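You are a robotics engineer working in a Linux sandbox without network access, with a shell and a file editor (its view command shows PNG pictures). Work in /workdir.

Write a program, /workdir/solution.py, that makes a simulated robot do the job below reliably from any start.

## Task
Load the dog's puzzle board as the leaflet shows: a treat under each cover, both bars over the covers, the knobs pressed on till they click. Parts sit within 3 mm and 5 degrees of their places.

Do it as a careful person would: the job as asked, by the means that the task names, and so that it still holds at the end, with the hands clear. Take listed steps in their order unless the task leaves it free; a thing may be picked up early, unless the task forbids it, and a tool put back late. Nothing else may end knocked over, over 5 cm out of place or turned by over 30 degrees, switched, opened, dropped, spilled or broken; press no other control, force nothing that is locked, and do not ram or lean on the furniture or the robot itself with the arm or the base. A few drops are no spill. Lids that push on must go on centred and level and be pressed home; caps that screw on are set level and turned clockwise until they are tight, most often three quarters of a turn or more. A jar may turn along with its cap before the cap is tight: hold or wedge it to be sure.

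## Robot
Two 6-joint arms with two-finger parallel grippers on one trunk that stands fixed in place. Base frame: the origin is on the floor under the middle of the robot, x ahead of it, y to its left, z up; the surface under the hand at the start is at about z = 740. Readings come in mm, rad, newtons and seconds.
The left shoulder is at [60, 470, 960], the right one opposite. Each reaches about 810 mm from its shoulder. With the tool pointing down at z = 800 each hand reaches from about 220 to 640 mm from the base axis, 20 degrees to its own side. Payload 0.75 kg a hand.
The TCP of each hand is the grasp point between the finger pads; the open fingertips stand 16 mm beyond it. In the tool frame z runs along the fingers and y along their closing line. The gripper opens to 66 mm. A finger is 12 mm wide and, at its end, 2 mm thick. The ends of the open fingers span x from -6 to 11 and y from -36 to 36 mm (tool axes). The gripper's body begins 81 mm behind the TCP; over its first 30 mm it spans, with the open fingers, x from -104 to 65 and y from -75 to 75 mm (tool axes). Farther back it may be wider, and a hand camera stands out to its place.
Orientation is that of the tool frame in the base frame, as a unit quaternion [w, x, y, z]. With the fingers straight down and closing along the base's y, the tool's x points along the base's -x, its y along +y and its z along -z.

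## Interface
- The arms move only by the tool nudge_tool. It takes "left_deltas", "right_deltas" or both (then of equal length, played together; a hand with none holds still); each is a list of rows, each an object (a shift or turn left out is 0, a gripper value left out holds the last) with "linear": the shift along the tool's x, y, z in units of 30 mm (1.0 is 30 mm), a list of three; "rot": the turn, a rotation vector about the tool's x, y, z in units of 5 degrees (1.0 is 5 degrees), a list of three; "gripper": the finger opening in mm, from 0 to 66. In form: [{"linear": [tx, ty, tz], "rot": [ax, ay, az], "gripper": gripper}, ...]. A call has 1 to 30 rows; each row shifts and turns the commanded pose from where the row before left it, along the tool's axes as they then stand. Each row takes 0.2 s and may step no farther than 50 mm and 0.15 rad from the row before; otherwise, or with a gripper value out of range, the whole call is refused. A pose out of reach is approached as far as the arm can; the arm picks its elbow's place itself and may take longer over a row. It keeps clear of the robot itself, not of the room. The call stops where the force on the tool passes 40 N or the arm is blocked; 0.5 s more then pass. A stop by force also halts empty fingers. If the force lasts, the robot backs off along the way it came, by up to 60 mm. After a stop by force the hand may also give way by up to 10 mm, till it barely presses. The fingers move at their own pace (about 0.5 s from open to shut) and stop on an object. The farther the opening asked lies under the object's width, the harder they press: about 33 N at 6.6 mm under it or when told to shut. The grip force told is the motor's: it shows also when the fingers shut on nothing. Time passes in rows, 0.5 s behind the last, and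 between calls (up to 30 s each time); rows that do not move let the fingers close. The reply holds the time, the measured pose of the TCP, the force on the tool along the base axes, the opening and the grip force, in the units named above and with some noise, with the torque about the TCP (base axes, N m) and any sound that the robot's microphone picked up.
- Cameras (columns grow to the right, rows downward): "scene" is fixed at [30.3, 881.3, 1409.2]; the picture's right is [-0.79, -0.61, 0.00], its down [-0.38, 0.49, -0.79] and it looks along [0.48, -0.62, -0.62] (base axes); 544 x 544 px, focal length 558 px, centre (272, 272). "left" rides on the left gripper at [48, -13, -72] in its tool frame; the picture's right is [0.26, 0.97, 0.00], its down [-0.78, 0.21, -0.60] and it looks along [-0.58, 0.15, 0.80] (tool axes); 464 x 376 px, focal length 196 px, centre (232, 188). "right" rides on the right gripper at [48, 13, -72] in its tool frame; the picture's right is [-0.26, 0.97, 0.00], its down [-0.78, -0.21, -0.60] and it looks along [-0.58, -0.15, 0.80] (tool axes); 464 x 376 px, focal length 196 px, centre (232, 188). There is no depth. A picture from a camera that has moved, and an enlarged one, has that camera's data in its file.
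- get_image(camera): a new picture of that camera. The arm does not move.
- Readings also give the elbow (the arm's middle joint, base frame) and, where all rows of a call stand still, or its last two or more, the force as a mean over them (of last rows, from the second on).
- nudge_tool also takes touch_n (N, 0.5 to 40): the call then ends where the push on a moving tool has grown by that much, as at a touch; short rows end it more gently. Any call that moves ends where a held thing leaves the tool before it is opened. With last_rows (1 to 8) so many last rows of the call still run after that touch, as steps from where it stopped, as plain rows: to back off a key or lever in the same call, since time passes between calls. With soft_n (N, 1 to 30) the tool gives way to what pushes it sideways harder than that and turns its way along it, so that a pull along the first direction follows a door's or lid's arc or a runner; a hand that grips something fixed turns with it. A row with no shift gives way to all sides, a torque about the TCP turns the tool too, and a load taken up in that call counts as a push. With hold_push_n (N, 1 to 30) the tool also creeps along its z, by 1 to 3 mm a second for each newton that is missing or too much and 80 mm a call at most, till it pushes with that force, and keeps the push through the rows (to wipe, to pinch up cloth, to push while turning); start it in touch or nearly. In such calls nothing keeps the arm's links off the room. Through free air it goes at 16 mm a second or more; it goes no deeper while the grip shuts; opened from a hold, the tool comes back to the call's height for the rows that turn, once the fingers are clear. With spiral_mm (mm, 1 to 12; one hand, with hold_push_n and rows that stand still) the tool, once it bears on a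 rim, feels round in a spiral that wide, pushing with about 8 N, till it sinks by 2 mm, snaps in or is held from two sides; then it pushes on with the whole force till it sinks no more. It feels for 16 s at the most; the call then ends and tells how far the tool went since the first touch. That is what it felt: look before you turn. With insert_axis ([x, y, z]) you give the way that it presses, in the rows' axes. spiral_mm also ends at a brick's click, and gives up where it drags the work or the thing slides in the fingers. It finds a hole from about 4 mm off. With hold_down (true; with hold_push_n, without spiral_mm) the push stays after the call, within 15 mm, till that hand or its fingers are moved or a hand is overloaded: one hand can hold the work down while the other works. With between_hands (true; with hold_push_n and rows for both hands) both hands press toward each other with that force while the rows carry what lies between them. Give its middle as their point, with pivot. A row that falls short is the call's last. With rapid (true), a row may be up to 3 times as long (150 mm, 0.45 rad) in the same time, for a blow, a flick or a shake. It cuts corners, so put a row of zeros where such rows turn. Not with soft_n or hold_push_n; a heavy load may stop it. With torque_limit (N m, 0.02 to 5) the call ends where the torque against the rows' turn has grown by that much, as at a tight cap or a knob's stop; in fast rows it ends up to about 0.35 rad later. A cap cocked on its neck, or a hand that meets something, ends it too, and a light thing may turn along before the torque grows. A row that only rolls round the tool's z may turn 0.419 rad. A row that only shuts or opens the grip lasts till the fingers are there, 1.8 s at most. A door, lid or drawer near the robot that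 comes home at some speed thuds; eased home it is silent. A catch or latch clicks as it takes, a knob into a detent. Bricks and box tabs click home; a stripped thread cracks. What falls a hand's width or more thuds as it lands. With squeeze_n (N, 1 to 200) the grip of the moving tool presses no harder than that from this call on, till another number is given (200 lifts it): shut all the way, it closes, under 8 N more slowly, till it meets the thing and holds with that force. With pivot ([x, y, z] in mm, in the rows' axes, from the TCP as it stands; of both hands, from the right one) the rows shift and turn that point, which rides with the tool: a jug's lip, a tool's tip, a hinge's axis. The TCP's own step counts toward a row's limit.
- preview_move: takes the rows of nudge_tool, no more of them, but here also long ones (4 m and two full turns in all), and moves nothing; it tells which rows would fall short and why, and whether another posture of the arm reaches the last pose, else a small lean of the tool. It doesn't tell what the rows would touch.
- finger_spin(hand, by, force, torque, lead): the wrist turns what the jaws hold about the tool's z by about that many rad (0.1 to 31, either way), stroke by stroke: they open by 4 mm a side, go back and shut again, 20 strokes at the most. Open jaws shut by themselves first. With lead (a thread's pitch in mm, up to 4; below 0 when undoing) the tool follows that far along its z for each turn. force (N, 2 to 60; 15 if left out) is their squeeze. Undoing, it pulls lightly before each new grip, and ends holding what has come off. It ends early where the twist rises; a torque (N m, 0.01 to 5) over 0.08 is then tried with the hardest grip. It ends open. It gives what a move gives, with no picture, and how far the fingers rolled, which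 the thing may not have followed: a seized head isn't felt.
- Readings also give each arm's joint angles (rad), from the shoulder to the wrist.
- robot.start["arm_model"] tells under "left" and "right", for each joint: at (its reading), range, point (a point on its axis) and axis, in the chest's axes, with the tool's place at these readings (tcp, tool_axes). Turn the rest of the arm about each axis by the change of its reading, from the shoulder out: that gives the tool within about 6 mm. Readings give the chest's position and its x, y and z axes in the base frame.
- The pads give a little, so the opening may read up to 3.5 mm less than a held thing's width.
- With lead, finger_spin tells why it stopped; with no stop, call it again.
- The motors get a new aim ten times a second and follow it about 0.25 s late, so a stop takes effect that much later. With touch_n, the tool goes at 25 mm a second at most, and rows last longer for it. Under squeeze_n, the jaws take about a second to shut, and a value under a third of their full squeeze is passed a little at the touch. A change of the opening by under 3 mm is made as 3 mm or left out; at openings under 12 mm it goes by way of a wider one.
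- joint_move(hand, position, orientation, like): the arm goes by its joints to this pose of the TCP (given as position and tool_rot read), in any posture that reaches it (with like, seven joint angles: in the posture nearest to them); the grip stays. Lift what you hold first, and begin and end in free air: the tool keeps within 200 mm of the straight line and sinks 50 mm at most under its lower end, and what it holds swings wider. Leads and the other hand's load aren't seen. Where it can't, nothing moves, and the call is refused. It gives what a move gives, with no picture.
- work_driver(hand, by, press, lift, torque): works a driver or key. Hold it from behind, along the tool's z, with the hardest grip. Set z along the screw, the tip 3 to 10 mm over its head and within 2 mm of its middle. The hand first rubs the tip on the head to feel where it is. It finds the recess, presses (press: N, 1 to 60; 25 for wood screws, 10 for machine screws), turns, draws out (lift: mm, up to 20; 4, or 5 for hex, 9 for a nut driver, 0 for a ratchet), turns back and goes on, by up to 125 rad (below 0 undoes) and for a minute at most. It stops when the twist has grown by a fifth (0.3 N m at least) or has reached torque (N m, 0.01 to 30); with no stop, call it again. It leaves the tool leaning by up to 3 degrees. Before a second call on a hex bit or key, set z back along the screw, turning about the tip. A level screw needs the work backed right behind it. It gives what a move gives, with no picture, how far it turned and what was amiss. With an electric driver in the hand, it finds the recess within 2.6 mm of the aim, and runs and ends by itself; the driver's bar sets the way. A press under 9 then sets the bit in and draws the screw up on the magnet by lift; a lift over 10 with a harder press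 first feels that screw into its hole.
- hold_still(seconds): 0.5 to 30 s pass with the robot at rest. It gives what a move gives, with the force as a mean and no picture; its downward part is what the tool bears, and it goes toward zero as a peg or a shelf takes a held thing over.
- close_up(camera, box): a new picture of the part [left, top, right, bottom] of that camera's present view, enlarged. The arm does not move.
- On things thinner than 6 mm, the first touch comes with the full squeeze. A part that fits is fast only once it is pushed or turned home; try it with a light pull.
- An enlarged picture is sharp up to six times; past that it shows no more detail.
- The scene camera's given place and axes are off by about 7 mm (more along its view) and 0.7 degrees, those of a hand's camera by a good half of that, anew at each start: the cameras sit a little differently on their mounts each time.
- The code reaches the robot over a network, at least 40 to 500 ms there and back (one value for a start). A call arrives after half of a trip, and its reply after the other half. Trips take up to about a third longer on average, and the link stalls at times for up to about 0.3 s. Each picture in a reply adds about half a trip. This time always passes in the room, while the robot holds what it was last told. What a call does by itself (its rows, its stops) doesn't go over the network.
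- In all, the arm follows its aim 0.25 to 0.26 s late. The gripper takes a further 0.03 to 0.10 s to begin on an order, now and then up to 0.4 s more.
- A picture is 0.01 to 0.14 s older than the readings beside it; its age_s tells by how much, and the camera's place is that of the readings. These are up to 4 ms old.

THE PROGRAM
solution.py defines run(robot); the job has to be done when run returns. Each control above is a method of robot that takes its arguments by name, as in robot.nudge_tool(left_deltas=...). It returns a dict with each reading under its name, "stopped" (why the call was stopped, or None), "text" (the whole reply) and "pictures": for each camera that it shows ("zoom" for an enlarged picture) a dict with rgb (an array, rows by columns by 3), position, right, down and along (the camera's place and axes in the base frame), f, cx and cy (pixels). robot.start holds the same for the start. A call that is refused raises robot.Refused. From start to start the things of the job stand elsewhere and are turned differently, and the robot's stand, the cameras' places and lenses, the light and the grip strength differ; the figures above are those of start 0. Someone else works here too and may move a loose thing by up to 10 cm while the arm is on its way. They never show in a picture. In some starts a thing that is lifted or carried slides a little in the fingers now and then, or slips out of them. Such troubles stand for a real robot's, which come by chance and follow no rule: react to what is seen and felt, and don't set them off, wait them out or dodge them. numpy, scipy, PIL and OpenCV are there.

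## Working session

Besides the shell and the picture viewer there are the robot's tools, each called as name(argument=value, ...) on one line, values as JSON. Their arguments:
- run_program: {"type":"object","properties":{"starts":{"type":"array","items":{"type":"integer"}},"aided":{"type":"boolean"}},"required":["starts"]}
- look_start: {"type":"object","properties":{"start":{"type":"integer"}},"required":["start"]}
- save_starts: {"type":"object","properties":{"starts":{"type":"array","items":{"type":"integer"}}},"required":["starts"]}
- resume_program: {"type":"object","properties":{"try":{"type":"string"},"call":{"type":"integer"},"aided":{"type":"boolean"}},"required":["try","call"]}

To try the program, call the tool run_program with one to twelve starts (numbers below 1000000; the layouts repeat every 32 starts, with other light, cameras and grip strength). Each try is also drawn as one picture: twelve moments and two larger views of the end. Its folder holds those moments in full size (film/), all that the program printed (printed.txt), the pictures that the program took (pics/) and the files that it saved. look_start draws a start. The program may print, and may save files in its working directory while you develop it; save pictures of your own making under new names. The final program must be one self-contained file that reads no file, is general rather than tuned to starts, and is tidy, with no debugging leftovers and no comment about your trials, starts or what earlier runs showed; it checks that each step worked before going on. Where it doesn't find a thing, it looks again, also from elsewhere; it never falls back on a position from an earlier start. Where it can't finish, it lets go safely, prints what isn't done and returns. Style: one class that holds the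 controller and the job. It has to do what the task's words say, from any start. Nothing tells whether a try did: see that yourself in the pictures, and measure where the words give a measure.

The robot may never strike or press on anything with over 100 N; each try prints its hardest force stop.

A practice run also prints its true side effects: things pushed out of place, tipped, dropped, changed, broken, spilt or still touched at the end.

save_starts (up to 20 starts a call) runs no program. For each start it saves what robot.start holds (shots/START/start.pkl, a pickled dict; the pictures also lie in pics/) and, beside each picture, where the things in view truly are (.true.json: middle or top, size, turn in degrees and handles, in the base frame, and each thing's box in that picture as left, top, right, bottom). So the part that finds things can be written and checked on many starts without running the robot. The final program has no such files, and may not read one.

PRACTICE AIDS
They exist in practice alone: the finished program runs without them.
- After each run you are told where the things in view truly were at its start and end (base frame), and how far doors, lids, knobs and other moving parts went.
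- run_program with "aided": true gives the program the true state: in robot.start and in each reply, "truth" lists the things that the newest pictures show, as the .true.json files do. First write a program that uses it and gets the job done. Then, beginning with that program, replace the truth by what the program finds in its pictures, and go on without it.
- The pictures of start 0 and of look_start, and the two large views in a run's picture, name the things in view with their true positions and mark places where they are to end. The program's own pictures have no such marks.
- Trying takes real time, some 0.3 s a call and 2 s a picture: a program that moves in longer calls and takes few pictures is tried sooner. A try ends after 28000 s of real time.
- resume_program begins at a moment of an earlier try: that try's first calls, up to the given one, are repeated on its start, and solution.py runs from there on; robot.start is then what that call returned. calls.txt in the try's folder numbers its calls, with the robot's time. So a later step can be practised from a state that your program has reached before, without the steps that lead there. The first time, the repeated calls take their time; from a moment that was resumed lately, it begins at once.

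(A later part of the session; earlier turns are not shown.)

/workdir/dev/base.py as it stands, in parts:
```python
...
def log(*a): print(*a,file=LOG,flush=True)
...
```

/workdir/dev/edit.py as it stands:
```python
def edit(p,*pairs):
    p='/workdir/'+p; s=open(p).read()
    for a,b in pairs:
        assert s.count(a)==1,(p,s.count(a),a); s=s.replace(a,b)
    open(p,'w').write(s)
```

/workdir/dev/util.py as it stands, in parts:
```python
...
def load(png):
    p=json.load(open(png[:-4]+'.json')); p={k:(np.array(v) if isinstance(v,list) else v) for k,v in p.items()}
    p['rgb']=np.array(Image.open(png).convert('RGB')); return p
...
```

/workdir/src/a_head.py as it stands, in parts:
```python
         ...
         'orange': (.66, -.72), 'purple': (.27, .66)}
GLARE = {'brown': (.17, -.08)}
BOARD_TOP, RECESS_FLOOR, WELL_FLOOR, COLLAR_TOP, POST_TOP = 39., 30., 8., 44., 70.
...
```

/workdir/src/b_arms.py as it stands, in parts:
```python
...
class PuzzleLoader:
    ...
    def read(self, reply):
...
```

```bash
cd /workdir && R=$(ls runs | grep -E "^0(28|3[0-2])_"); (python3 dev/h9.py 'round cover' '[None,(.6,-.03),(.5,-.03)]' $R; python3 dev/h9.py 'triangle cover' '[None,(.15,-.8),(.12,-.6)]' $R) > tmp/o1.txt & (python3 dev/h9.py 'square cover' '[None,(-.3,.35)]' $R; python3 dev/h9.py 'pentagon cover' '[None,(.17,.4)]' $R;  python3 dev/h9.py 'hexagon cover' '[None,(-.45,-.4)]' $R) > tmp/o2.txt; wait; cat tmp/o1.txt tmp/o2.txt
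```

```text
None table n60 [0.91 0.1  6.44] low 0.82; held n64 [ 0.93  0.09 61.3 ] low 0.83; seat n39 [ 0.91  0.83 27.51] low 0.63; survey n84 [0.87 1.43 0.02] low 0.77;
(0.6, -0.03) table n60 [0.95 0.41 7.07] low 0.87; held n64 [ 0.95  0.1  61.45] low 0.89; seat n39 [ 0.9   0.97 28.17] low 0.62; survey n84 [0.94 1.1  0.97] low 0.85;
(0.5, -0.03) table n60 [0.96 0.53 7.36] low 0.87; held n64 [ 0.95  0.12 61.49] low 0.89; seat n39 [ 0.9   1.02 28.3 ] low 0.64; survey n84 [0.97 1.16 1.43] low 0.91;
None table n48 [0.97 0.11 1.05] low 0.93; held n77 [ 0.94  0.13 61.67] low 0.82; seat n30 [ 0.98  0.5  33.79] low 0.94; survey n94 [ 0.89  2.06 -0.08] low 0.73;
(0.15, -0.8) table n48 [0.99 0.66 2.51] low 0.97; held n77 [ 0.95  0.35 62.11] low 0.80; seat n30 [ 0.98  0.57 34.01] low 0.95; survey n94 [0.97 1.52 1.8 ] low 0.91;
(0.12, -0.6) table n48 [1.   1.1  3.56] low 0.99; held n77 [ 0.95  0.46 62.29] low 0.81; seat n30 [ 0.98  0.57 34.03] low 0.94; survey n94 [0.97 2.04 3.07] low 0.96;
None table n51 [0.99 0.05 2.01] low 0.99; held n68 [ 0.95  0.19 60.41] low 0.83; seat n25 [ 1.    0.52 30.7 ] low 1.00; survey n63 [0.93 1.33 0.17] low 0.75;
(-0.3, 0.35) table n51 [0.99 0.5  3.33] low 0.99; held n68 [ 0.97  0.57 60.74] low 0.90; seat n25 [ 0.99  0.78 31.95] low 0.98; survey n63 [0.95 1.44 1.95] low 0.80;
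None table n46 [0.93 0.11 0.67] low 0.84; held n64 [ 0.99  0.06 60.57] low 0.96; seat n21 [ 1.    0.44 31.79] low 0.99; survey n57 [ 0.94  1.36 -0.17] low 0.83;
(0.17, 0.4) table n46 [0.97 0.43 1.6 ] low 0.95; held n64 [ 0.99  0.18 60.77] low 0.98; seat n21 [ 0.99  0.37 31.79] low 0.98; survey n57 [0.98 1.19 0.78] low 0.94;Traceback (most recent call last):
  File "/workdir/dev/h9.py", line 17, in <module>
    if near([v],first,470) and track([v],kind,first,standing(3,3,1,2),(1.5,)).visible>.6: C.append(('survey',v,first,[]))
       ~~~~^^^^^^^^^^^^^^^
  File "core", line 319, in near
TypeError: unsupported operand type(s) for -: 'float' and 'NoneType'
```

```bash
cd /workdir && python3 - <<'E'
exec(open('dev/edit.py').read())
edit('src/a_head.py',("GLARE = {'brown': (.17, -.08)}","GLARE = {'brown': (.17, -.08), 'orange': (.47, -.35), 'red': (.6, -.03)}"))
E
awk '/APPROACH triangle/{c=1} c{print} /RESULT triangle/{n++; if(n==2) exit}' runs/032_start20/log.txt | cut -c1-200 | head -90
```

```text
[467] APPROACH triangle cover left at [730.9 383.2 739.9] 51 tilt 0 lean 30 gap 36 t 857.2
      [468] glide left to [727.6 383.8 852.1] miss [ 3.5 -0.2 10.8] q [-0.1  1.0  0.8 -0.0  0.8  0.1]
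      [469] grip 36 -> 35.4 0.0 moved [ 0.3 -0.0 -0.1]
   [470] refit triangle cover True score 0.98 share 1.07 n1 moved [-1.2  0.3  1.0 -0.4 -0.2  1.2] z 0.5
      [471] glide left to [726.3 383.1 808.1] miss [1.5 0.9 4.1] q [-0.1  1.0  0.9 -0.0  0.7  0.1]
   [472] refit triangle cover True score 1.00 share 1.13 n1 moved [-0.1  0.1 -0.0 -0.4 -0.0 -0.3] z 0.4
      [473] trim [ 1.3  0.9 -8.7 -0.6 -0.6 -0.1] -> [ 2.0 -0.4  2.6 -0.3 -1.0  0.1] F [-4.0  1.0  2.0]
      [474] trim [ 2.0 -0.4 -7.4 -0.3 -1.0  0.1] -> [-2.0 -1.1 -2.8  0.4  0.2 -0.3] F [ 1.0 -0.0  2.0]
      [475] trim [ -2.0  -1.1 -10.2   0.4   0.2  -0.3] -> [-0.6 -0.7 -1.2  0.4  0.0  0.1] F [1.0 0.0 1.0]
   arrived [-1.1  0.8 -0.8  0.3 -0.1 -0.1]
      [476] grip 0 -> 12.4 33.2 moved [-0.1  0.1 -0.8]
      [477] glide left to [726.5 384.1 828.5] miss [-0.5 -1.4 -2.3] q [-0.1  1.0  0.9 -0.0  0.8  0.1]
   [478] gauge  triangle cover 0.99 [ 0.2 -0.4  0.4 -0.1 -0.2  0.4] 0.98 [ 0.2 -0.3  0.6  0.1 -0.7  0.5]
[478] FIT triangle cover left [ 46.0 -46.0  30.0] lean 30
      [479] glide left to [303.0  65.8 857.3] miss [1.7 1.9 0.8] q [-1.2  0.5  1.7  0.6  0.9 -1.6]
   [480] gauge  triangle cover 0.96 [ 0.5  0.6  0.7 -1.2 -0.7 -5.2] 0.92 [  3.5   0.2  -0.9  -0.8 -13.4  -1.9]
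   [480] refit board True score 0.93 share 0.71 n1 moved [ 0.1 -0.4 -0.5 -0.2  0.0  0.1] z -0.5
      [481] glide left to [302.6  66.0 832.3] miss [ 0.1 -0.3 -0.2] q [-1.2  0.5  1.8  0.7  0.8 -1.7]
   [482] gauge  triangle cover 0.96 [ 0.6  0.5  0.4 -0.7 -0.8 -4.7] 0.94 [ 2.3  0.2 -0.5 -0.6 -8.9 -2.0]
   [482] refit board True score 0.88 share 0.57 n2 moved [-0.4  0.3 -0.0 -0.0 -0.0  0.0] z -0.5
      [483] trim [ 0.4 -0.5 -5.7  0.1 -0.2  0.5] -> [ 0.6 -2.6  1.4 -0.3 -0.2 -0.1] F [-1.0 -0.0  2.0]
      [484] trim [ 0.6 -2.6 -4.3 -0.3 -0.2 -0.1] -> [ 0.9 -0.0  1.3  0.2 -0.4 -0.0] F [-1.0  2.0  1.0]
      [485] trim [ 0.9 -0.0 -5.8  0.2 -0.4 -0.0] -> [-1.4  1.3 -3.9  0.6  0.2 -0.2] F [-3.0  3.0  7.0]
      [486] trim [-1.4  1.3 -9.7  0.6  0.2 -0.2] -> [-2.5  3.0 -8.9  0.9  0.6  0.0] F [-6.0  9.0 17.0]
   [487] TEXT  | the left tool went since the first touch: [12.5, 1.5, -0.8]
   [488] PUSH 8 moved [12.4  1.3 -0.9] clicked None
      [489] glide left to [317.5  64.6 845.2] miss [-0.0  0.5 -0.1] q [-1.2  0.5  1.7  0.7  0.8 -1.6]
[489] SETBACK the triangle cover did not go in
[489] FIT triangle cover left [ 46.0 -46.0  30.0] lean 30
      [490] glide left to [303.0  65.6 857.3] miss [-0.5  0.2  1.3] q [-1.2  0.5  1.7  0.7  0.9 -1.6]
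   [491] gauge  triangle cover 0.90 [-0.9  0.9  0.4 -1.0 -1.2 -8.6] 0.99 [  3.7   0.2  -1.3  -0.9 -19.6  -4.0]
   [491] refit board True score 0.93 share 0.71 n1 moved [ 0.4 -0.1 -0.6 -0.1  0.0 -0.0] z -0.6
      [492] glide left to [302.6  65.8 832.1] miss [-0.4 -0.3  1.3] q [-1.2  0.5  1.8  0.7  0.8 -1.7]
   [493] gauge  triangle cover 0.96 [-0.9  0.8  0.3 -0.9 -1.1 -8.5] 0.99 [  2.6   0.2  -0.7  -0.8 -16.0  -4.3]
   [493] refit board True score 0.89 share 0.57 n1 moved [-0.0 -0.1  0.0 -0.0 -0.1  0.1] z -0.6
      [494] trim [-0.5 -0.1 -9.8  0.2  0.1  0.5] -> [ 0.8 -0.3 -0.2  0.1 -0.2  0.1] F [-0.0  0.0  2.0]
      [495] trim [ 0.8 -0.3 -6.6  0.1 -0.2  0.1] -> [ 0.2 -0.7 -1.4 -0.2 -0.1  0.1] F [-1.0  4.0  5.0]
      [496] trim [ 0.0  0.0 -8.0  0.0 -0.0 -0.0] -> [-2.2  1.6 -7.1  0.5  0.6 -0.2] F [-3.0  6.0 14.0]
   [497] TEXT  | the left tool went since the first touch: [-2.7, 0.2, -3.7]
   [498] PUSH 8 moved [-2.8  0.2 -3.5] clicked None
   letgo triangle cover [-2.0 -0.3  3.6 -1.6  1.6  0.7]
      [500] grip 28 -> 27.6 0.0 moved [ 0.1 -0.1  0.2]
      [501] glide left to [301.6  65.1 867.1] miss [-0.4  0.4 -1.3] q [-1.2  0.4  1.7  0.7  0.9 -1.6]
      [502] glide left to [317.9  60.0 855.1] miss [-0.4 -0.2 -0.7] q [-1.0  0.6  1.3 -0.0  1.3 -0.9]
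      [503] grip 66 -> 65.8 0.1 moved [ 0.3 -0.3  0.1]
   [504] refit board True score 0.82 share 0.96 n2 moved [ 0.2 -0.1 -0.7 -0.0 -0.0 -0.0] z -0.7
      [505] glide left to [308.7  51.1 855.7] miss [-0.8  0.1 -0.4] q [-1.0  0.6  1.3 -0.0  1.3  0.6]
   [506] refit board True score 0.86 share 1.22 n2 moved [-0.1  0.1 -0.6  0.1  0.1  0.0] z -0.6
   [506] refit triangle cover True score 0.87 share 1.74 n2 moved [ 0.0 -5.8  7.0 -7.8  0.9  8.0] z 36.3
   RESULT triangle cover [ 0.0 -5.8  7.0 -7.8  0.9  8.0] 0.87
[506] SETBACK the triangle cover does not sit right
[506] APPROACH triangle cover left at [310.4  62.8 776.9] 69 tilt 8 lean 0 gap 36 t 938.0
      [507] glide left to [308.6  64.5 887.4] miss [-1.6 -0.4 -1.5] q [-1.1  0.4  1.6  0.1  1.0 -0.7]
      [508] grip 36 -> 35.6 0.1 moved [-0.1 -0.0  0.1]
   [509] refit triangle cover True score 0.79 share 0.88 n2 moved [-0.6  1.1  3.3 -0.1  2.9 -0.7] z 39.4
      [510] glide left to [307.7  66.3 845.4] miss [-0.4 -0.5 -0.1] q [-1.0  0.5  1.7  0.0  0.8 -0.6]
   [511] refit triangle cover True score 0.86 share 0.88 n2 moved [ 0.4 -0.3 -1.4 -1.2 -0.7  0.2] z 38.1
      [512] trim [-0.5 -0.3 -4.3  0.2 -1.0  0.1] -> [ 1.8 -1.7  2.3 -0.7 -0.8  0.3] F [-1.0  2.0  1.0]
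      [513] trim [ 1.8 -1.7 -8.2 -0.7 -0.8  0.3] -> [ 0.3 -0.2 -0.6 -0.6 -0.6  0.3] F [0.0 1.0 2.0]
      [514] trim [ 0.3 -0.2 -8.5 -0.6 -0.6  0.3] -> [-1.8  1.9 -2.4  0.2  0.2 -0.3] F [-0.0 -1.0  1.0]
      [515] trim [ -1.8   1.9 -10.9   0.2   0.2  -0.3] -> [ 0.6  0.2  0.8  0.3  0.2 -0.1] F [ 1.0 -2.0  2.0]
   arrived [ 0.7 -0.4  0.7  0.2 -0.3 -0.1]
      [516] grip 0 -> 12.7 33.1 moved [-0.7  1.1 -0.5]
      [517] glide left to [306.0  67.2 862.7] miss [ 0.9  0.7 -2.2] q [-1.1  0.4  1.7  0.1  0.9 -0.6]
   [518] gauge  triangle cover 0.84 [ 0.8  0.0  0.0  0.1  0.1 -0.9] 0.87 [ 1.8 -0.0  0.3  0.1 -3.1 -0.7]
[518] FIT triangle cover left [ 46.0 -46.0  30.0] lean 0
      [519] glide left to [306.6  64.8 853.4] miss [-1.2  0.4  1.4] q [-1.0  0.5  1.5 -0.0  1.1 -0.5]
   [520] gauge  triangle cover 0.91 [-0.2 -0.1 -0.0  0.2 -0.1 -0.1] 0.92 [ 1.1 -0.1  1.4  0.2 -5.2  0.3]
   [520] refit board True score 0.94 share 0.51 n1 moved [-0.4 -0.3 -0.4  0.0  0.1  0.1] z -0.4
      [521] glide left to [306.8  64.9 828.7] miss [ 0.3  0.3 -0.8] q [-1.0  0.6  1.5  0.0  1.0 -0.5]
   [522] gauge  triangle cover 0.87 [ 0.1 -0.3  0.1  0.3 -0.1 -0.3] 0.88 [ 0.5 -0.2  1.5  0.4 -1.9 -0.1]
   [522] refit board True score 0.87 share 0.37 n2 moved [-0.2  0.3 -0.3  0.0  0.0  0.0] z -0.7
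      [523] trim [ 0.7 -0.0 -6.0 -0.2  0.2  0.2] -> [ 0.3  0.2  0.8 -0.3  0.1 -0.1] F [ 0.0 -0.0  2.0]
      [524] trim [ 0.3  0.2 -5.3 -0.3  0.1 -0.1] -> [ 0.3  0.1 -0.5 -0.3  0.1  0.1] F [ 1.0 -1.0  2.0]
      [525] trim [ 0.3  0.1 -6.7 -0.3  0.1  0.1] -> [ 0.3  0.1 -1.3 -0.3  0.1  0.1] F [-1.0  0.0  6.0]
      [526] trim [ 0.0  0.0 -8.0 -0.0  0.0 -0.0] -> [-0.7 -1.2 -2.2 -0.6  0.2  0.0] F [-2.0  6.0  9.0]
      [527] trim [ 0.0  0.0 -2.2  0.0 -0.0 -0.0] -> [-0.5 -0.0 -1.9  0.0  0.1 -0.0] F [-3.0  6.0 12.0]
   letgo triangle cover [ 1.4 -0.3  1.9  0.1 -0.9 -0.1]
      [529] grip 28 -> 27.6 0.1 moved [ 0.1 -0.1  0.2]
      [530] glide left to [307.6  65.1 861.5] miss [-0.4  0.8 -3.1] q [-1.0  0.5  1.5  0.0  1.1 -0.5]
      [531] glide left to [317.8  58.0 854.9] miss [-1.0  0.2 -0.7] q [-1.0  0.6  1.3  0.0  1.3 -0.7]
      [532] grip 66 -> 65.8 0.2 moved [0.2 0.0 0.0]
   [533] refit board True score 0.93 share 1.14 n1 moved [ 0.5  0.2 -0.6  0.0 -0.1 -0.2] z -0.6
      [534] glide left to [306.4  51.4 856.4] miss [-1.2  2.3 -6.0] q [-1.0  0.6  1.3 -0.0  1.3  0.9]
   [535] refit board True score 0.96 share 1.33 n1 moved [ 0.0 -0.2 -0.7  0.0 -0.0  0.0] z -0.7
   [535] refit triangle cover True score 0.99 share 1.98 n1 moved [ 0.6  0.0  0.8 -1.6 -0.3 -0.3] z 30.1
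   RESULT triangle cover [ 0.6  0.0  0.8 -1.6 -0.3 -0.3] 0.99
```

```bash
cd /workdir && for f in runs/02[5-9]*/log.txt runs/03*/log.txt; do grep -HE "letgo triangle|RESULT triangle|triangle cover d" $f | sed 's/runs.//; s/.log.txt//'; done | cut -c1-140
```

```text
028_start0:   letgo triangle cover [-0.1  0.8  0.6  0.3  0.6 -0.1]
028_start0:   RESULT triangle cover [ 0.3 -0.3  0.7 -3.0 -0.3  0.0] 0.99
028_start1:   letgo triangle cover [ 1.8  0.0  1.3 -0.1 -0.1 -0.5]
028_start1:   RESULT triangle cover [ 0.9 -0.1  0.7 -1.7  1.8 -0.5] 1.00
028_start2:   letgo triangle cover [ 0.4  0.0  0.0 -0.3  0.2 -0.2]
028_start2:   RESULT triangle cover [ 0.7 -0.1  1.1  0.8 -3.0 -1.2] 0.98
028_start3:   letgo triangle cover [-1.2  0.1  1.1  0.4  0.5 -0.6]
028_start3:   RESULT triangle cover [-0.2  0.2  0.0  1.7 -1.7  1.0] 1.00
028_start4:   letgo triangle cover [ 1.5  0.2 -1.4  0.0 -1.1 -0.4]
028_start4:   RESULT triangle cover [-0.0 -0.2  0.8  1.1 -1.2 -0.3] 1.00
028_start5:   letgo triangle cover [-0.4  0.6  2.8  0.4  0.4  0.2]
028_start5:   RESULT triangle cover [-0.3 -0.8  0.4 -3.0  0.8 -0.1] 1.00
030_start32:   letgo triangle cover [ 0.3 -0.5 -0.6 -0.3 -0.1 -0.3]
030_start32:   RESULT triangle cover [ 0.1 -0.3  1.1 -1.4 -0.4 -0.3] 0.97
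030_start38:   letgo triangle cover [ 0.7 -3.1 -5.4 -0.6 -0.7 -0.8]
030_start38:   RESULT triangle cover [-0.1 -1.2  0.6 -2.7 -0.6  0.7] 0.97
030_start40:   letgo triangle cover [-0.6  0.7  1.1 -0.6  0.4 -0.3]
030_start40:   RESULT triangle cover [-0.6  0.4  0.9  0.7  2.5  0.0] 0.99
030_start66:   letgo triangle cover [ 0.6 -0.8 -1.1 -0.3 -0.3  0.4]
030_start66:   RESULT triangle cover [-0.2  0.2  0.4 -1.8 -0.5  0.1] 1.00
031_start35:   letgo triangle cover [0.6 0.5 1.4 0.2 0.5 0.0]
031_start35:   RESULT triangle cover [ 0.4 -0.4  0.3 -0.2 -1.4 -0.1] 1.00
031_start37:   letgo triangle cover [-0.6  1.5  0.7 -0.4  0.2  0.0]
031_start37:   RESULT triangle cover [-0.6 -0.1  0.8 -2.6 -1.2 -0.4] 0.98
031_start39:   letgo triangle cover [-0.2 -1.1  3.7 -2.1 -0.3  0.8]
031_start39:   RESULT triangle cover [  0.2  -5.0   6.1 -10.2  -3.0  -3.6] 0.92
031_start39:[522] SETBACK the triangle cover does not sit right
031_start39:   letgo triangle cover [-0.3  0.9  4.4  1.1 -1.0 -0.8]
031_start39:   RESULT triangle cover [ 3.4  2.9  7.3  4.8 -7.3 -1.8] 0.93
031_start39:[554] SETBACK the triangle cover does not sit right
031_start39:   letgo triangle cover [-0.0  0.6  0.8 -0.4  0.2  0.1]
031_start39:   RESULT triangle cover [ 0.4  0.5  1.2  1.5 -2.3 -0.1] 0.98
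031_start41:   letgo triangle cover [-0.7  0.5  0.7  0.1  0.4  0.1]
031_start41:   RESULT triangle cover [ 0.0 -0.5  0.6 -1.2  0.0 -0.2] 1.00
031_start42:   letgo triangle cover [ 0.6 -0.1  0.8  0.1  0.3 -0.1]
031_start42:   RESULT triangle cover [-0.8  0.4  0.6 -0.8 -0.1 -0.0] 0.98
032_start16:   letgo triangle cover [ 0.4 -0.8  1.0  0.0  0.3 -0.0]
032_start16:   RESULT triangle cover [ 0.7 -0.0  0.3  0.0 -1.5 -0.2] 0.99
032_start17:   letgo triangle cover [-0.8 -0.8 -0.3 -0.5 -0.0  0.0]
032_start17:   RESULT triangle cover [ 0.2 -0.1  1.1  2.1 -1.8 -0.5] 1.00
032_start18:   letgo triangle cover [ 0.4  0.7  0.5 -0.1  0.3  0.0]
032_start18:   RESULT triangle cover [ 0.0  0.6  1.7 -1.7 -0.7 -0.1] 0.93
032_start19:   letgo triangle cover [ 0.6  0.6  1.0  0.1 -1.0 -0.1]
032_start19:   RESULT triangle cover [ 0.5  0.1  0.7 -0.8  1.2 -0.0] 0.95
032_start20:[489] SETBACK the triangle cover did not go in
032_start20:   letgo triangle cover [-2.0 -0.3  3.6 -1.6  1.6  0.7]
032_start20:   RESULT triangle cover [ 0.0 -5.8  7.0 -7.8  0.9  8.0] 0.87
032_start20:[506] SETBACK the triangle cover does not sit right
032_start20:   letgo triangle cover [ 1.4 -0.3  1.9  0.1 -0.9 -0.1]
032_start20:   RESULT triangle cover [ 0.6  0.0  0.8 -1.6 -0.3 -0.3] 0.99
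032_start21:   letgo triangle cover [-1.6  1.1  3.1  0.1  0.4  0.4]
032_start21:   RESULT triangle cover [ 0.2  0.4  0.3  0.3 -1.0  0.3] 0.99
```

```bash
cd /workdir && grep -l "left the tool" runs/*/log.txt | tr '\n' ' '; echo; for f in $(grep -l "left the tool" runs/*/log.txt); do echo "== $f"; grep -E -B3 -A14 "TEXT.*left the tool" $f | grep -E "left the tool|FIT|SETDOWN|FOUND|SEARCH|grip 0" | cut -c1-170 | head -6; done; cat dev/tail_drop.py
```

```text
runs/016_start5/log.txt runs/016_start7/log.txt runs/020_start3/log.txt runs/021_start1/log.txt runs/022_start34/log.txt runs/022_start6/log.txt runs/028_start3/log.txt 
== runs/016_start5/log.txt
[492] FIT bar right [-5.0 46.0 44.0] lean 20
   [494] TEXT stopped in row 13 (right hand): the held thing left the tool; the commanded pose is now the measured one | right joints allow a turn about the tool's z of: 
[496] SETBACK the right arm was stopped: stopped in row 13 (right hand): the held thing left the tool; the commanded pose is now the measured one
== runs/016_start7/log.txt
   [612] TEXT stopped in row 10 (left hand): the held thing left the tool; the commanded pose is now the measured one | left joints allow a turn about the tool's z of: [3
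[614] SETBACK the left arm was stopped: stopped in row 10 (left hand): the held thing left the tool; the commanded pose is now the measured one
== runs/020_start3/log.txt
      [739] grip 0 -> 31.4 31.0 moved [ 0.4  0.5 -0.2]
   [740] TEXT stopped in row 6 (right hand): the held thing left the tool; the commanded pose is now the measured one | stopped in row 6 (right hand): the held thing left
[742] SETBACK the right arm was stopped: stopped in row 6 (right hand): the held thing left the tool; the commanded pose is now the measured one
== runs/021_start1/log.txt
[593] FIT bar right [-5.0 46.0 44.0] lean 29
   [594] TEXT stopped in row 20 (right hand): the held thing left the tool | 
[595] SEARCH bar [418.6 -70.3 845.6] 0
   FOUND bar (array([ 451.5, -125.2,  739.2]), -13, 1)
== runs/022_start34/log.txt
[430] SETDOWN triangle cover
   [431] TEXT stopped in row 30 (left hand): the held thing left the tool | 
[432] SEARCH triangle cover [388.4 216.4 757.3] 0
   FOUND triangle cover (array([401.1, 239.5, 739.6]), -15, 0)
== runs/022_start6/log.txt
[290] FIT round cover left [-106.0  -46.0   30.0] lean 1
   [291] TEXT stopped in row 5 (left hand): the held thing left the tool | heard: thud
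[292] SEARCH round cover [515.2 393.2 838.2] 0
   FOUND round cover (array([538.3, 423.3, 739.8]), -2, 0)
== runs/028_start3/log.txt
[956] FIT bar right [  5.0 -46.0  44.0] lean 4
   [957] TEXT stopped in row 4 (right hand): the held thing left the tool | 
[958] SEARCH bar [ 544.6 -195.6  836.3] 0
   FOUND bar (array([ 546.7, -202.0,  740.4]), -177, 1)
import os
class Dropper(Dev):
    """Lets each part fall once on its way, to test the recovery."""
    dropped=[]
    def travel(self,arm,goal):
        p=arm.held
        if p and self.index(p) in self.which and not any(p is o for o in self.dropped) and apart(goal,self.board.pose)<170 and apart(goal,self.tool(arm))>90:
            self.dropped.append(p); now=self.tool(arm); a,b=self.aloft(arm,now),self.aloft(arm,goal)
            f=1-self.luck.uniform(0,min(1,(260 if p.kind is BAR else 170)/apart(a,b)))
            qa,qb=self.joints(arm,a),self.joints(arm,b); mid=self.tool(arm,qa+(qb-qa)*f); mid[2,3]=a[2,3]+(b[2,3]-a[2,3])*f
            super().travel(arm,mid)
            log(f'[{self.n}] DROP',p.name,(inv(self.board.pose)@self.tool(arm)@arm.hold)[:3,3])
            self.forget(self.release(arm)); self.grip(arm,50); self.fell=p; raise RuntimeError('dropped')
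        super().travel(arm,goal)
    fell=None
    def look(self,arm):
        v=super().look(arm); p=self.fell
        if p and self.robot.truth:
            C=[t for t in self.robot.truth if p.name in t['name'] and 'tray' not in t['name']]
            if C:
                c=min(C,key=lambda t:norm(np.subtract(t['centre'],p.last)[:2])); self.fell=None
                log('   LANDED',p.name,carry(inv(self.board.pose),c['centre']),'tilt',c['tilt'])
        return v
def run(robot):
    d=begin(robot,Dropper); d.luck=np.random.default_rng(int(robot.start['pictures']['scene']['rgb'].sum())); d.which=[d.luck.integers(1,7),d.luck.integers(7,13),d.luck.integers(13,15),d.luck.integers(15,17)]; t=time.process_time()
    try: d.work()
    except Exception as e: print('ERR',traceback.format_exc()[-900:]); log('ERR',e)
    print('cpu',round(time.process_time()-t),'t',d.reply['t'],'fitted',sum(p.seat is not None for p in d.parts))
    end(d)
```

```bash
cd /workdir && grep -HE "DROP|LANDED" runs/*/log.txt | sed 's/runs.//; s/.log.txt//' | cut -c1-130 | grep LANDED; sed -n '/\[60[5-9]\]\|\[61[0-2]\]/p' runs/016_start7/log.txt | cut -c1-120 | head; cat dev/resume.py
```

```text
028_start0:   LANDED treat [  7.5 -87.0  46.8] tilt 90
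028_start0:   LANDED round cover [36.5 -2.0 57.7] tilt 0
028_start0:   LANDED bar [  41.7 -110.2   42.1] tilt 17
028_start0:   LANDED knob [-115.4   45.8   70.9] tilt 0
028_start1:   LANDED treat [57.6 13.8 48.3] tilt 0
028_start1:   LANDED round cover [-10.8  -1.4  58.6] tilt 0
028_start1:   LANDED bar [ 126.3 -121.0    7.3] tilt 0
028_start2:   LANDED treat [100.7  49.4  16.9] tilt 90
028_start2:   LANDED square cover [-27.7 -34.7  57.7] tilt 0
028_start2:   LANDED bar [174.2 -74.9  39.5] tilt 166
028_start3:   LANDED treat [107.6  52.6  17.4] tilt 0
028_start3:   LANDED square cover [-128.0  135.5   28.7] tilt 62
028_start3:   LANDED knob [-172.1  488.0   13.6] tilt 0
028_start4:   LANDED treat [28.5 42.4 15.4] tilt 90
028_start4:   LANDED triangle cover [ 102.2 -173.1   17.6] tilt 0
028_start4:   LANDED bar [ -66.7 -138.2    5.6] tilt 0
028_start4:   LANDED knob [115.2 -45.6  69.5] tilt 0
028_start5:   LANDED treat [150.6 174.1   7.6] tilt 0
028_start5:   LANDED round cover [-106.1  129.7   15.3] tilt 129
      [605] glide left miss [-3.4 -3.5  3.1] q [-1.0  0.4  1.8 -0.2  0.8  0.4] dq [-7.6 -6.3  0.4 -9.5 -4.8 12.7] way [ 
   [606] refit knob True score 1.00 share 0.83 n1 moved [-2.8  0.0 -0.4 -0.3  0.7 -0.9] z 104.9
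   [606] refit board False score 0.54 share 0.30 n2 moved [-9.8 11.2  0.7  0.2 -0.0 -1.6] z -0.8
[606] SETBACK the board is not to be seen
[606] FIT knob left [-116.0   46.0   58.0] lean 15
      [607] glide left miss [-2.9 -2.5 -2.2] q [-1.0  0.4  1.8 -0.3  0.8  0.7] dq [-5.9  8.3 -4.7 -7.3  0.6  8.9] way [ 
   [608] refit knob True score 1.00 share 0.90 n1 moved [-2.1 -0.1 -0.7 -2.1  0.1 -0.2] z 109.6
   [608] refit board False score 0.41 share 0.17 n2 moved [-13.9  10.6   5.4  -0.1  -1.2  -0.9] z 3.9
[608] SETBACK the board is not to be seen
[608] FIT knob left [-116.0   46.0   58.0] lean 14
import sys,pickle,zlib,base64
# usage: resume.py RUN n  (the last mark at or before n) | resume.py none
if sys.argv[1]=='none': open('dev/state.py','w').write('\nRESUME=None\n'); sys.exit()
L=pickle.load(open(f'runs/{sys.argv[1]}/log.pkl','rb'))
n,S=[m for m in L['marks'] if m[0]<=int(sys.argv[2])][-1]
model=pickle.load(open('shots/0/start.pkl','rb'))['arm_model']
open('dev/state.py','w').write('\nRESUME=%r\n'%base64.b64encode(zlib.compress(pickle.dumps((n,S,model)))).decode()); print('resume at call',n)
```

```bash
cd /workdir && for f in runs/02[89]*/log.txt runs/03*/log.txt; do awk -v F=$(basename $(dirname $f)) '/FIT knob/{c=1; s=F" "$1" lean "$NF} c&&/gauge/{g=$0} c&&/since the first/{s=s" went "$(NF-2)$(NF-1)$NF} c&&/PUSH/{s=s" | "$3" clicked="$NF} c&&/letgo/{sub(/.*letgo knob/,""); s=s" letgo"$0} c&&/RESULT/{sub(/.*RESULT knob/,""); print s" RES"$0; c=0} c&&/SETBACK/{print s,$0; c=0}' $f; done | cut -c1-230
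```

```text
028_start0 [718] lean 0 went [-1.4,1.6,0.0] | 18 clicked=False letgo [-1.6  0.7  1.4  0.6  0.2  0.5] RES [-0.9 -0.2  1.2 -0.2  4.7 -3.3] 0.88
028_start0 [766] lean 14 [768] SETBACK dropped
028_start0 [787] lean 14 went [-1.7,1.8,-2.4] | 18 clicked=False letgo [-1.7  1.3 -0.7 -0.7  0.6 -0.1] RES [-0.9  0.5  0.7  0.3  2.5  0.2] 0.98
028_start3 [1098] lean 20 [1100] SETBACK dropped
028_start3 [1144] lean 29 went |heard:snap | 18 clicked=True letgo [ 0.2 -0.6 -2.9 -0.2 -0.2 -0.8] RES [-0.1  1.3  1.1  4.9 -1.0  2.5] 0.90
028_start4 [628] lean 1 went |heard:snap | 18 clicked=True letgo [-1.2 -0.9  0.4 -0.3  1.2  0.4] RES [-0.7 -0.1  0.1  0.3  2.1 -2.5] 1.00
028_start4 [661] lean 30 [663] SETBACK dropped
029_start1 [724] lean 10 went [-1.4,1.7,-2.5] | 18 clicked=False letgo [-1.0 -0.7  1.3 -0.1  0.2  0.3] RES [-0.7  0.4  2.6  1.6  5.6  3.3] 0.85
029_start1 [778] lean 25 went [0.6,-0.6,0.9] | 18 clicked=False letgo [ 0.9  0.5  1.6  0.4 -0.3 -0.2] RES [-2.2 -0.3  0.5 -0.6  2.7  3.5] 0.99
030_start32 [656] lean 1 went |heard:snap | 18 clicked=True letgo [-0.9  0.5  0.8  0.3  1.8 -0.0] RES [-0.8  0.5  1.4  1.6  5.0  0.1] 0.80
030_start32 [687] lean 20 went [-1.1,3.5,-11.9] | 18 clicked=False letgo [ 1.0 -1.4 -1.6 -1.3 -1.0 -0.4] RES [-2.0  1.0  0.5  1.2  4.3  1.4] 0.94
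030_start38 [672] lean 2 went [-2.8,3.5,-0.6] | 18 clicked=False letgo [-3.5  1.4  1.2 -0.4 -1.7  0.9] RES [-1.6 -0.6  2.7 -3.4  6.6 -4.7] 0.87
030_start38 [723] lean 25 went [3.4,-4.8,-6.7] | 18 clicked=False letgo [ 8.2 -2.3  3.5 -0.4 -2.7 -0.0] RES [ 3.7 -1.4  4.6  1.4 13.0 -4.3] 0.80
030_start38 [759] lean 20 went [-2.5,0.7,-2.2] | 18 clicked=False letgo [-2.9 -0.4  0.7  0.6 -1.6 -0.9] RES [-1.3 -1.0  0.7 -2.0  2.7 -0.4] 0.99
030_start40 [612] lean 1 went |heard:snap | 18 clicked=True letgo [-1.9 -0.7 -2.1  0.2  1.1  0.6] RES [-0.8 -0.0  0.3  1.2  1.4 -2.7] 1.00
030_start40 [641] lean 31 went [-1.9,-2.8,-6.3] | 18 clicked=False letgo [ 7.6 -0.8  1.5  0.7 -2.6 -0.2] RES [-1.3  0.3  5.8 -0.2 25.2 -0.3] 0.99
030_start40 [673] lean 11 went |heard:snap | 18 clicked=True letgo [ 0.2 -0.3  1.2  1.3  1.0  0.1] RES [ 0.4 -0.0  0.2 -1.2 -2.3 -0.3] 0.97
030_start66 [698] lean 1 went [-0.4,2.4,-0.1] | 18 clicked=False letgo [-1.3  2.1  1.2 -0.7 -0.6 -0.6] RES [-0.5  0.2  1.0 -0.3  2.6 -0.8] 0.98
030_start66 [747] lean 25 went [-0.4,0.2,-6.4] | 18 clicked=False letgo [ 0.1 -0.8  1.5 -0.7  0.2  0.1] RES [-0.5  1.1 -0.2  1.7  0.5  0.4] 1.00
031_start35 [638] lean 20 went [6.6,-0.4,-2.3] | 18 clicked=False letgo [ 6.9  4.9 -0.9  0.5 -1.0  0.2] RES [ 0.1 -0.5  0.7 -3.6 -1.4 -0.6] 0.92
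031_start35 [686] lean 30 went [-2.7,2.1,-0.2] | 18 clicked=False letgo [-2.0 -0.9  0.4  1.3 -0.1  3.8] RES [-0.5 -0.3  1.1 -0.5  2.7  1.8] 0.98
031_start37 [619] lean 25 went |heard:snap | 18 clicked=True letgo [ 0.0  1.4 -0.5 -0.9 -0.8  0.1] RES [-0.2 -0.6  0.5 -3.3  1.3  1.2] 0.93
031_start37 [661] lean 35 went [-0.4,0.5,-8.3] | 18 clicked=False letgo [ 0.9 -1.1 -1.5 -1.8 -0.7 -0.3] RES [ 0.1  1.2  2.3  3.6 -2.1 -1.6] 0.88
031_start39 [677] lean 1 went |heard:snap | 18 clicked=True letgo [ 0.2  0.1 -1.5  0.2 -0.4  0.3] RES [-0.2 -1.0  0.6 -3.8  0.5  0.5] 0.85
031_start39 [712] lean 26 went [-1.0,3.7,-1.6] | 18 clicked=False letgo [-2.7  1.0 -1.0  0.7 -1.5 -0.2] RES [-1.1 -1.2  0.0 -2.4  2.1  4.1] 1.00
031_start41 [654] lean 1 went |heard:snap | 18 clicked=True letgo [-1.0  0.3 -0.3  0.3  0.5  0.4] RES [-0.4 -0.1 -0.4 -0.0  2.1 -2.6] 0.95
031_start41 [687] lean 30 went [1.3,-2.4,-5.3] | 18 clicked=False letgo [ 4.2 -3.0  3.1  0.3 -2.4  0.7] RES [ 0.2 -0.3  3.7  5.2  8.5  0.8] 1.00
031_start42 [519] lean 1 went [-1.4,2.2,-0.7] | 18 clicked=False letgo [-2.4 -0.1  1.0  0.5  1.0  0.2] RES [ 0.1 -2.1  2.1 -8.5  2.0 -5.5] 0.78
031_start42 [569] lean 26 went |heard:snap | 18 clicked=True letgo [-4.0  0.9 -1.5  0.7 -0.8 -2.0] RES [-1.9 -0.3 -0.4 -0.6  2.5 -1.9] 0.95
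032_start16 [605] lean 1 went [-1.6,2.2,-0.1] | 18 clicked=False letgo [-2.6 -0.1  2.4  0.9  0.0 -0.1] RES [-0.5 -0.2  0.9 -0.7  3.8  1.8] 0.88
032_start16 [651] lean 36 went [-0.3,-0.4,-9.1] | 18 clicked=False letgo [ 2.4 -2.1 -0.2 -2.6 -3.1 -0.1] RES [-1.3 -0.9  1.3 -3.3  3.7  0.4] 0.90
032_start17 [606] lean 1 went |heard:snap | 18 clicked=True letgo [-0.7  0.2 -0.2  0.1  0.2 -0.2] RES [-0.6 -0.5 -0.1 -1.1  3.1 -1.2] 0.93
032_start17 [636] lean 26 went [2.7,1.5,-0.5] | 18 clicked=False letgo [ 3.2  1.0 -0.8 -0.9 -0.2  0.3] RES [-0.6  1.2 -0.3  1.9  0.7  1.2] 1.00
032_start18 [606] lean 9 went [-2.2,0.5,-0.3] | 18 clicked=False letgo [-2.8 -4.2  1.1 -0.5  0.2 -2.6] RES [-1.2  0.2  2.8  2.8  4.2  0.5] 0.88
032_start18 [681] lean 15 went |heard:snap | 18 clicked=True letgo [ 0.1 -0.6 -0.7  0.0  0.4  0.1] RES [ 0.5  0.6  0.4  2.6 -1.9 -1.6] 0.97
032_start19 [588] lean 1 went [-1.6,3.7,-0.1] | 18 clicked=False letgo [-3.7  0.0  1.3  0.2  0.4 -0.0] RES [-0.6 -1.7  2.1 -7.4  4.4 -4.3] 0.74
032_start19 [640] lean 25 went [-0.8,3.7,-1.2] | 18 clicked=False letgo [-3.5  1.5 -1.1  0.0 -1.2 -0.2] RES [-2.3 -0.1  0.9 -0.4  3.3 -3.5] 0.99
032_start20 [762] lean 1 went [-1.4,2.9,0.1] | 18 clicked=False letgo [-3.0 -0.4  1.7  0.0 -0.6 -0.0] RES [-0.1 -1.5  1.7 -4.9  1.7 -4.6] 0.88
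032_start20 [814] lean 20 went [2.0,-2.4,-6.0] | 18 clicked=False letgo [ 5.0  0.4  4.0  0.3 -1.3 -0.9] RES [-0.8 -0.2  4.3 -3.1 14.7 -1.6] 0.96
032_start20 [846] lean 14 went [2.1,3.8,-6.9] | 18 clicked=False letgo [ 2.9  7.2  4.3  2.0 -1.4 -0.1] RES [-1.0 -0.7  0.5 -2.1  1.7 -3.9] 1.00
032_start21 [537] lean 30 went |heard:snap | 18 clicked=True letgo [-0.8  1.0 -2.8 -1.2 -1.8  0.8] RES [-1.0  0.6 -1.1  0.4  1.4  1.7] 0.97
032_start21 [595] lean 1 went [-2.2,2.4,0.1] | 18 clicked=False letgo [-2.4  0.6  2.1  0.1 -0.9  0.0] RES [-0.9 -0.7  1.5 -2.9  3.9 -0.4] 0.88
```

```bash
cd /workdir && for p in "030_start40 641" "030_start38 723" "032_start20 814"; do set -- $p; echo "== $1"; awk -v N="[$2] FIT" 'index($0,N){print prev3; print prev2; print prev; c=1} {prev3=prev2; prev2=prev; prev=$0} c{print} c&&/letgo/{exit}' runs/$1/log.txt | grep -v "refit board" | cut -c1-170; done
```

```text
== 030_start40
      [639] grip 0 -> 29.0 29.0 moved [-0.0  0.0 -0.2]
      [640] glide left to [731.1 416.9 814.9] miss [ 1.4  1.2 -1.3] q [-0.1  1.0  0.9  0.1  0.8 -0.1]
   [641] gauge  knob 1.00 [ 0.5  0.6  1.2 -0.1  0.5  0.9] 1.00 [ 0.1  0.6  1.6 -0.1  5.9  0.8]
[641] FIT knob left [-116.0   46.0   58.0] lean 31
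      [643] glide left to [252.4 -85.3 876.7] miss [-2.3 -2.6 -1.0] q [-1.2  0.6  1.4 -0.3  0.7  0.7]
   [644] gauge  knob 1.00 [-0.2  0.1  0.4 -0.0  0.5  0.3] 1.00 [-0.5  0.1  0.4  0.0  5.4 -0.6]
      [645] glide left to [253.4 -86.7 850.5] miss [ 2.1 -2.5  0.1] q [-1.2  0.7  1.4 -0.3  0.7  0.7]
   [646] gauge  knob 1.00 [-0.1  0.1  0.4 -0.0  0.5  0.2] 1.00 [-0.4  0.1  0.4  0.0  5.2 -0.7]
      [647] trim [ 2.0 -3.2 -5.6  0.0 -0.1  0.4] -> [0.5 0.8 2.5 0.5 0.0 0.1] F [0.0 0.0 1.0]
      [648] trim [ 0.5  0.8 -3.1  0.5  0.0  0.1] -> [-0.4 -0.5 -0.3 -0.0  0.1 -0.3] F [-1.0  4.0  1.0]
      [649] trim [-0.4 -0.5 -8.2 -0.0  0.1 -0.3] -> [-1.0  1.3 -1.7  0.3  0.4 -0.0] F [-0.0  0.0  1.0]
      [650] trim [ 0.0  0.0 -9.9 -0.0 -0.0 -0.0] -> [-0.1  2.8 -7.6  0.4  0.0  0.1] F [-2.0  8.0  9.0]
   [651] TEXT stopped in row 12 (left hand): it sank and bears again, or is held from two sides | the left tool went since the first touch: [-1.9, -2.8, -6.3]
   [652] PUSH 18 moved [-2.2 -2.6 -6.3] clicked False
   letgo knob [ 7.6 -0.8  1.5  0.7 -2.6 -0.2]
== 030_start38
      [721] grip 0 -> 28.7 30.0 moved [ 1.0  0.3 -0.2]
      [722] glide left to [666.4 280.6 814.5] miss [-0.9 -0.1 -2.4] q [-0.3  0.9  1.1  0.0  0.7  0.0]
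   [723] gauge  knob 0.78 [-1.0  0.6  0.5 -0.1 -0.0  1.3] 0.80 [-1.8  0.4  1.8 -0.2  7.4  2.9]
[723] FIT knob left [-116.0   46.0   58.0] lean 25
      [724] glide left to [485.5 -11.1 876.1] miss [ 0.2  0.7 -0.0] q [-0.8  0.8  0.9 -0.0  0.9  0.2]
   [725] gauge  knob 0.98 [-0.3  0.1  1.0  0.0  0.1  0.0] 0.98 [-0.9  0.1  2.0  0.0  5.2  0.1]
      [726] glide left to [486.6  -9.8 851.0] miss [ 0.6 -0.3  2.3] q [-0.8  0.9  1.0 -0.0  0.9  0.2]
   [727] gauge  knob 1.00 [-0.1  0.1  1.0  0.1  0.0 -0.2] 0.98 [-0.6  0.1  1.7  0.0  4.0 -0.4]
      [728] trim [-0.0 -0.3 -8.5 -0.4  0.2  0.5] -> [ 1.7 -0.2 -1.2 -0.2 -0.5 -0.3] F [-0.0  0.0  3.0]
      [729] trim [ 1.7 -0.2  0.0 -0.2 -0.5 -0.3] -> [-1.2 -0.5  1.8 -0.4  0.3 -0.1] F [-0.0  0.0  1.0]
      [730] trim [-1.2 -0.5  0.0 -0.4  0.3 -0.1] -> [ 1.1  0.7  0.5 -0.2 -0.1  0.3] F [ 2.0 -1.0  0.0]
      [731] trim [ 1.1  0.7  0.0 -0.2 -0.1  0.3] -> [-0.2 -1.0  0.5 -0.6  0.1 -0.1] F [-2.0  2.0  1.0]
      [732] trim [-0.2 -1.0  2.7 -0.6  0.1 -0.1] -> [ 1.3 -0.1  2.4 -0.4 -0.2  0.2] F [ 0.0  1.0 -3.0]
      [733] trim [ 1.3 -0.1  0.0 -0.4 -0.2  0.2] -> [-0.8  0.7 -3.8  0.0  0.2 -0.3] F [ 5.0 -6.0 -0.0]
      [734] trim [-0.8  0.7 -9.4  0.0  0.2 -0.3] -> [-0.4  0.4 -1.8 -0.3  0.1 -0.2] F [1.0 0.0 2.0]
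      [735] trim [ 0.0  0.0 -5.6 -0.0  0.0  0.0] -> [-0.7  0.9 -4.6  0.1  0.3  0.5] F [-4.0  4.0  7.0]
   [736] TEXT stopped in row 12 (left hand): it sank and bears again, or is held from two sides | the left tool went since the first touch: [3.4, -4.8, -6.7]
   [737] PUSH 18 moved [ 3.3 -4.7 -6.8] clicked False
   letgo knob [ 8.2 -2.3  3.5 -0.4 -2.7 -0.0]
== 032_start20
      [812] grip 0 -> 29.0 33.0 moved [ 2.5 -0.3  0.7]
      [813] glide left to [626.1 399.6 816.1] miss [0.8 2.1 0.0] q [-0.2  0.7  1.3  0.2  0.8 -0.6]
   [814] gauge  knob 1.00 [-1.7 -0.6  0.9  0.1 -0.4 -1.2] 1.00 [-2.6 -0.3  2.6  0.1  2.6 -1.4]
[814] FIT knob left [-116.0   46.0   58.0] lean 20
      [815] glide left to [466.9 -22.1 876.2] miss [1.6 0.3 1.7] q [-0.9  0.9  0.7  0.0  1.1 -0.1]
   [816] gauge  knob 1.00 [-0.3  0.1  0.7  0.0 -0.1 -0.2] 1.00 [-0.9  0.1  1.5  0.0  3.1 -0.2]
      [817] glide left to [467.6 -22.9 850.9] miss [ 0.5 -0.4  1.5] q [-0.9  0.9  0.8  0.0  1.1 -0.1]
   [818] gauge  knob 1.00 [-0.2  0.0  0.6 -0.1  0.0  0.1] 1.00 [-0.6  0.1  1.1 -0.0  2.6  0.1]
      [819] trim [ 0.9 -0.4 -9.9 -0.2 -0.3 -0.2] -> [ 0.9 -1.9  5.1 -0.6 -0.3  0.2] F [ 2.0 -3.0  1.0]
      [820] trim [ 0.9 -1.9  5.1 -0.6 -0.3  0.2] -> [ 0.6 -0.8  1.3 -0.1 -0.3 -0.3] F [ 1.0 -0.0 -2.0]
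      [821] trim [ 0.6 -0.8 -7.3 -0.1 -0.3 -0.3] -> [ 0.1  0.9 -4.0  0.1 -0.2 -0.0] F [-3.0  3.0  4.0]
      [822] trim [ 0.0  0.0 -5.7  0.0  0.0 -0.0] -> [-1.0  1.1 -4.6  0.4  0.3  0.0] F [-2.0  2.0  6.0]
   [823] TEXT  | the left tool went since the first touch: [2.0, -2.4, -6.0]
   [824] PUSH 18 moved [ 1.6 -1.8 -6.4] clicked False
   letgo knob [ 5.0  0.4  4.0  0.3 -1.3 -0.9]
```

```bash
cd /workdir && cat dev/h5.py; grep -nE "DROP round|LANDED round|SEARCH round|FOUND round|round cover (is|was)" runs/028_start5/log.txt | head -24 | cut -c1-150; python3 - <<'E'
import pickle
L=pickle.load(open('/workdir/runs/028_start5/log.pkl','rb'))
print([v['n'] for v in L['views'] if 570<v['n']<650])
for v in L['views']:
    if v['n'] in (595,597,639):
        print([t for t in v['truth'] if 'round' in t['name']])
E
```

```text
exec(open('dev/replay.py').read())
d,L=restore(sys.argv[1]); a,b=int(sys.argv[2]),int(sys.argv[3]); kind=KINDS[sys.argv[4]]
V=[getview(d,n) for n in d.V if a<=n<=b]
print([v.n for v in V])
for f in d.hunt(V,kind): print(f.pose[:3,3],round(tilt(f.pose)/DEGREE),round(f.score,2),round(f.share,2))
mont([overlay(v) for v in V],'tmp/a.png',3)
475:[412] DROP round cover [-127.4  104.6   96.1]
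478:[413] SEARCH round cover [428.8 118.1 836.9] 0
481:   LANDED round cover [-106.1  129.7   15.3] tilt 129
484:   FOUND round cover (array([447.0,  95.3, 758.2]), -2, 49)
501:[435] SETBACK the round cover was not gripped
502:[435] SEARCH round cover [446.6  95.4 761.1] 0
507:[443] SEARCH round cover [446.6  95.4 761.1] 1
511:   FOUND round cover (array([447.0,  96.6, 761.8]), -1, 50)
526:[463] SETBACK the round cover was not gripped
527:[463] SEARCH round cover [446.9  95.9 759.7] 0
532:   FOUND round cover (array([448.6,  95.0, 752.1]), -11, 43)
547:[483] SETBACK the round cover was not gripped
548:[483] SEARCH round cover [446.7  95.1 760.8] 0
553:[491] SEARCH round cover [446.7  95.1 760.8] 1
637:[564] SEARCH round cover [446.7  95.1 760.8] 2
653:   FOUND round cover (array([446.8,  95.2, 755.3]), -2, 19)
661:[597] SETBACK the round cover is not where it was
662:[597] SEARCH round cover [444.9  91.7 754.9] 0
667:[604] SEARCH round cover [444.9  91.7 754.9] 1
671:[610] SEARCH round cover [444.9  91.7 754.9] 2
685:   FOUND round cover (array([444.9,  94.5, 756.9]), -8, 18)
691:[639] SETBACK the round cover is not where it was
692:[639] SEARCH round cover [444.9  94.5 756.9] 0
697:[646] SEARCH round cover [444.9  94.5 756.9] 1
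[572, 574, 576, 578, 581, 583, 585, 587, 589, 591, 595, 597, 600, 602, 604, 606, 608, 610, 612, 614, 616, 618, 620, 622, 625, 627, 629, 631, 633, 635, 639, 642, 644, 646, 648]
[{'name': 'round cover', 'centre': [452.0, 95.0, 756.0], 'size': [52.0, 52.0, 38.0], 'yaw': 141.0, 'tilt': 129, 'foot_top_z': [723.0, 789.0]}]
[{'name': 'round cover', 'centre': [452.0, 95.0, 756.0], 'size': [52.0, 52.0, 38.0], 'yaw': 141.0, 'tilt': 129, 'foot_top_z': [723.0, 789.0]}]
[{'name': 'round cover', 'centre': [452.0, 95.0, 756.0], 'size': [52.0, 52.0, 38.0], 'yaw': 141.0, 'tilt': 129, 'foot_top_z': [723.0, 789.0]}]
```

```bash
cd /workdir && python3 dev/h5.py 028_start5 414 419 'round cover'
```

```text
[416, 418]
[444.11  90.52 757.14] 23 0.64 1.01
[450.4   93.81 748.47] 38 0.71 0.85
```

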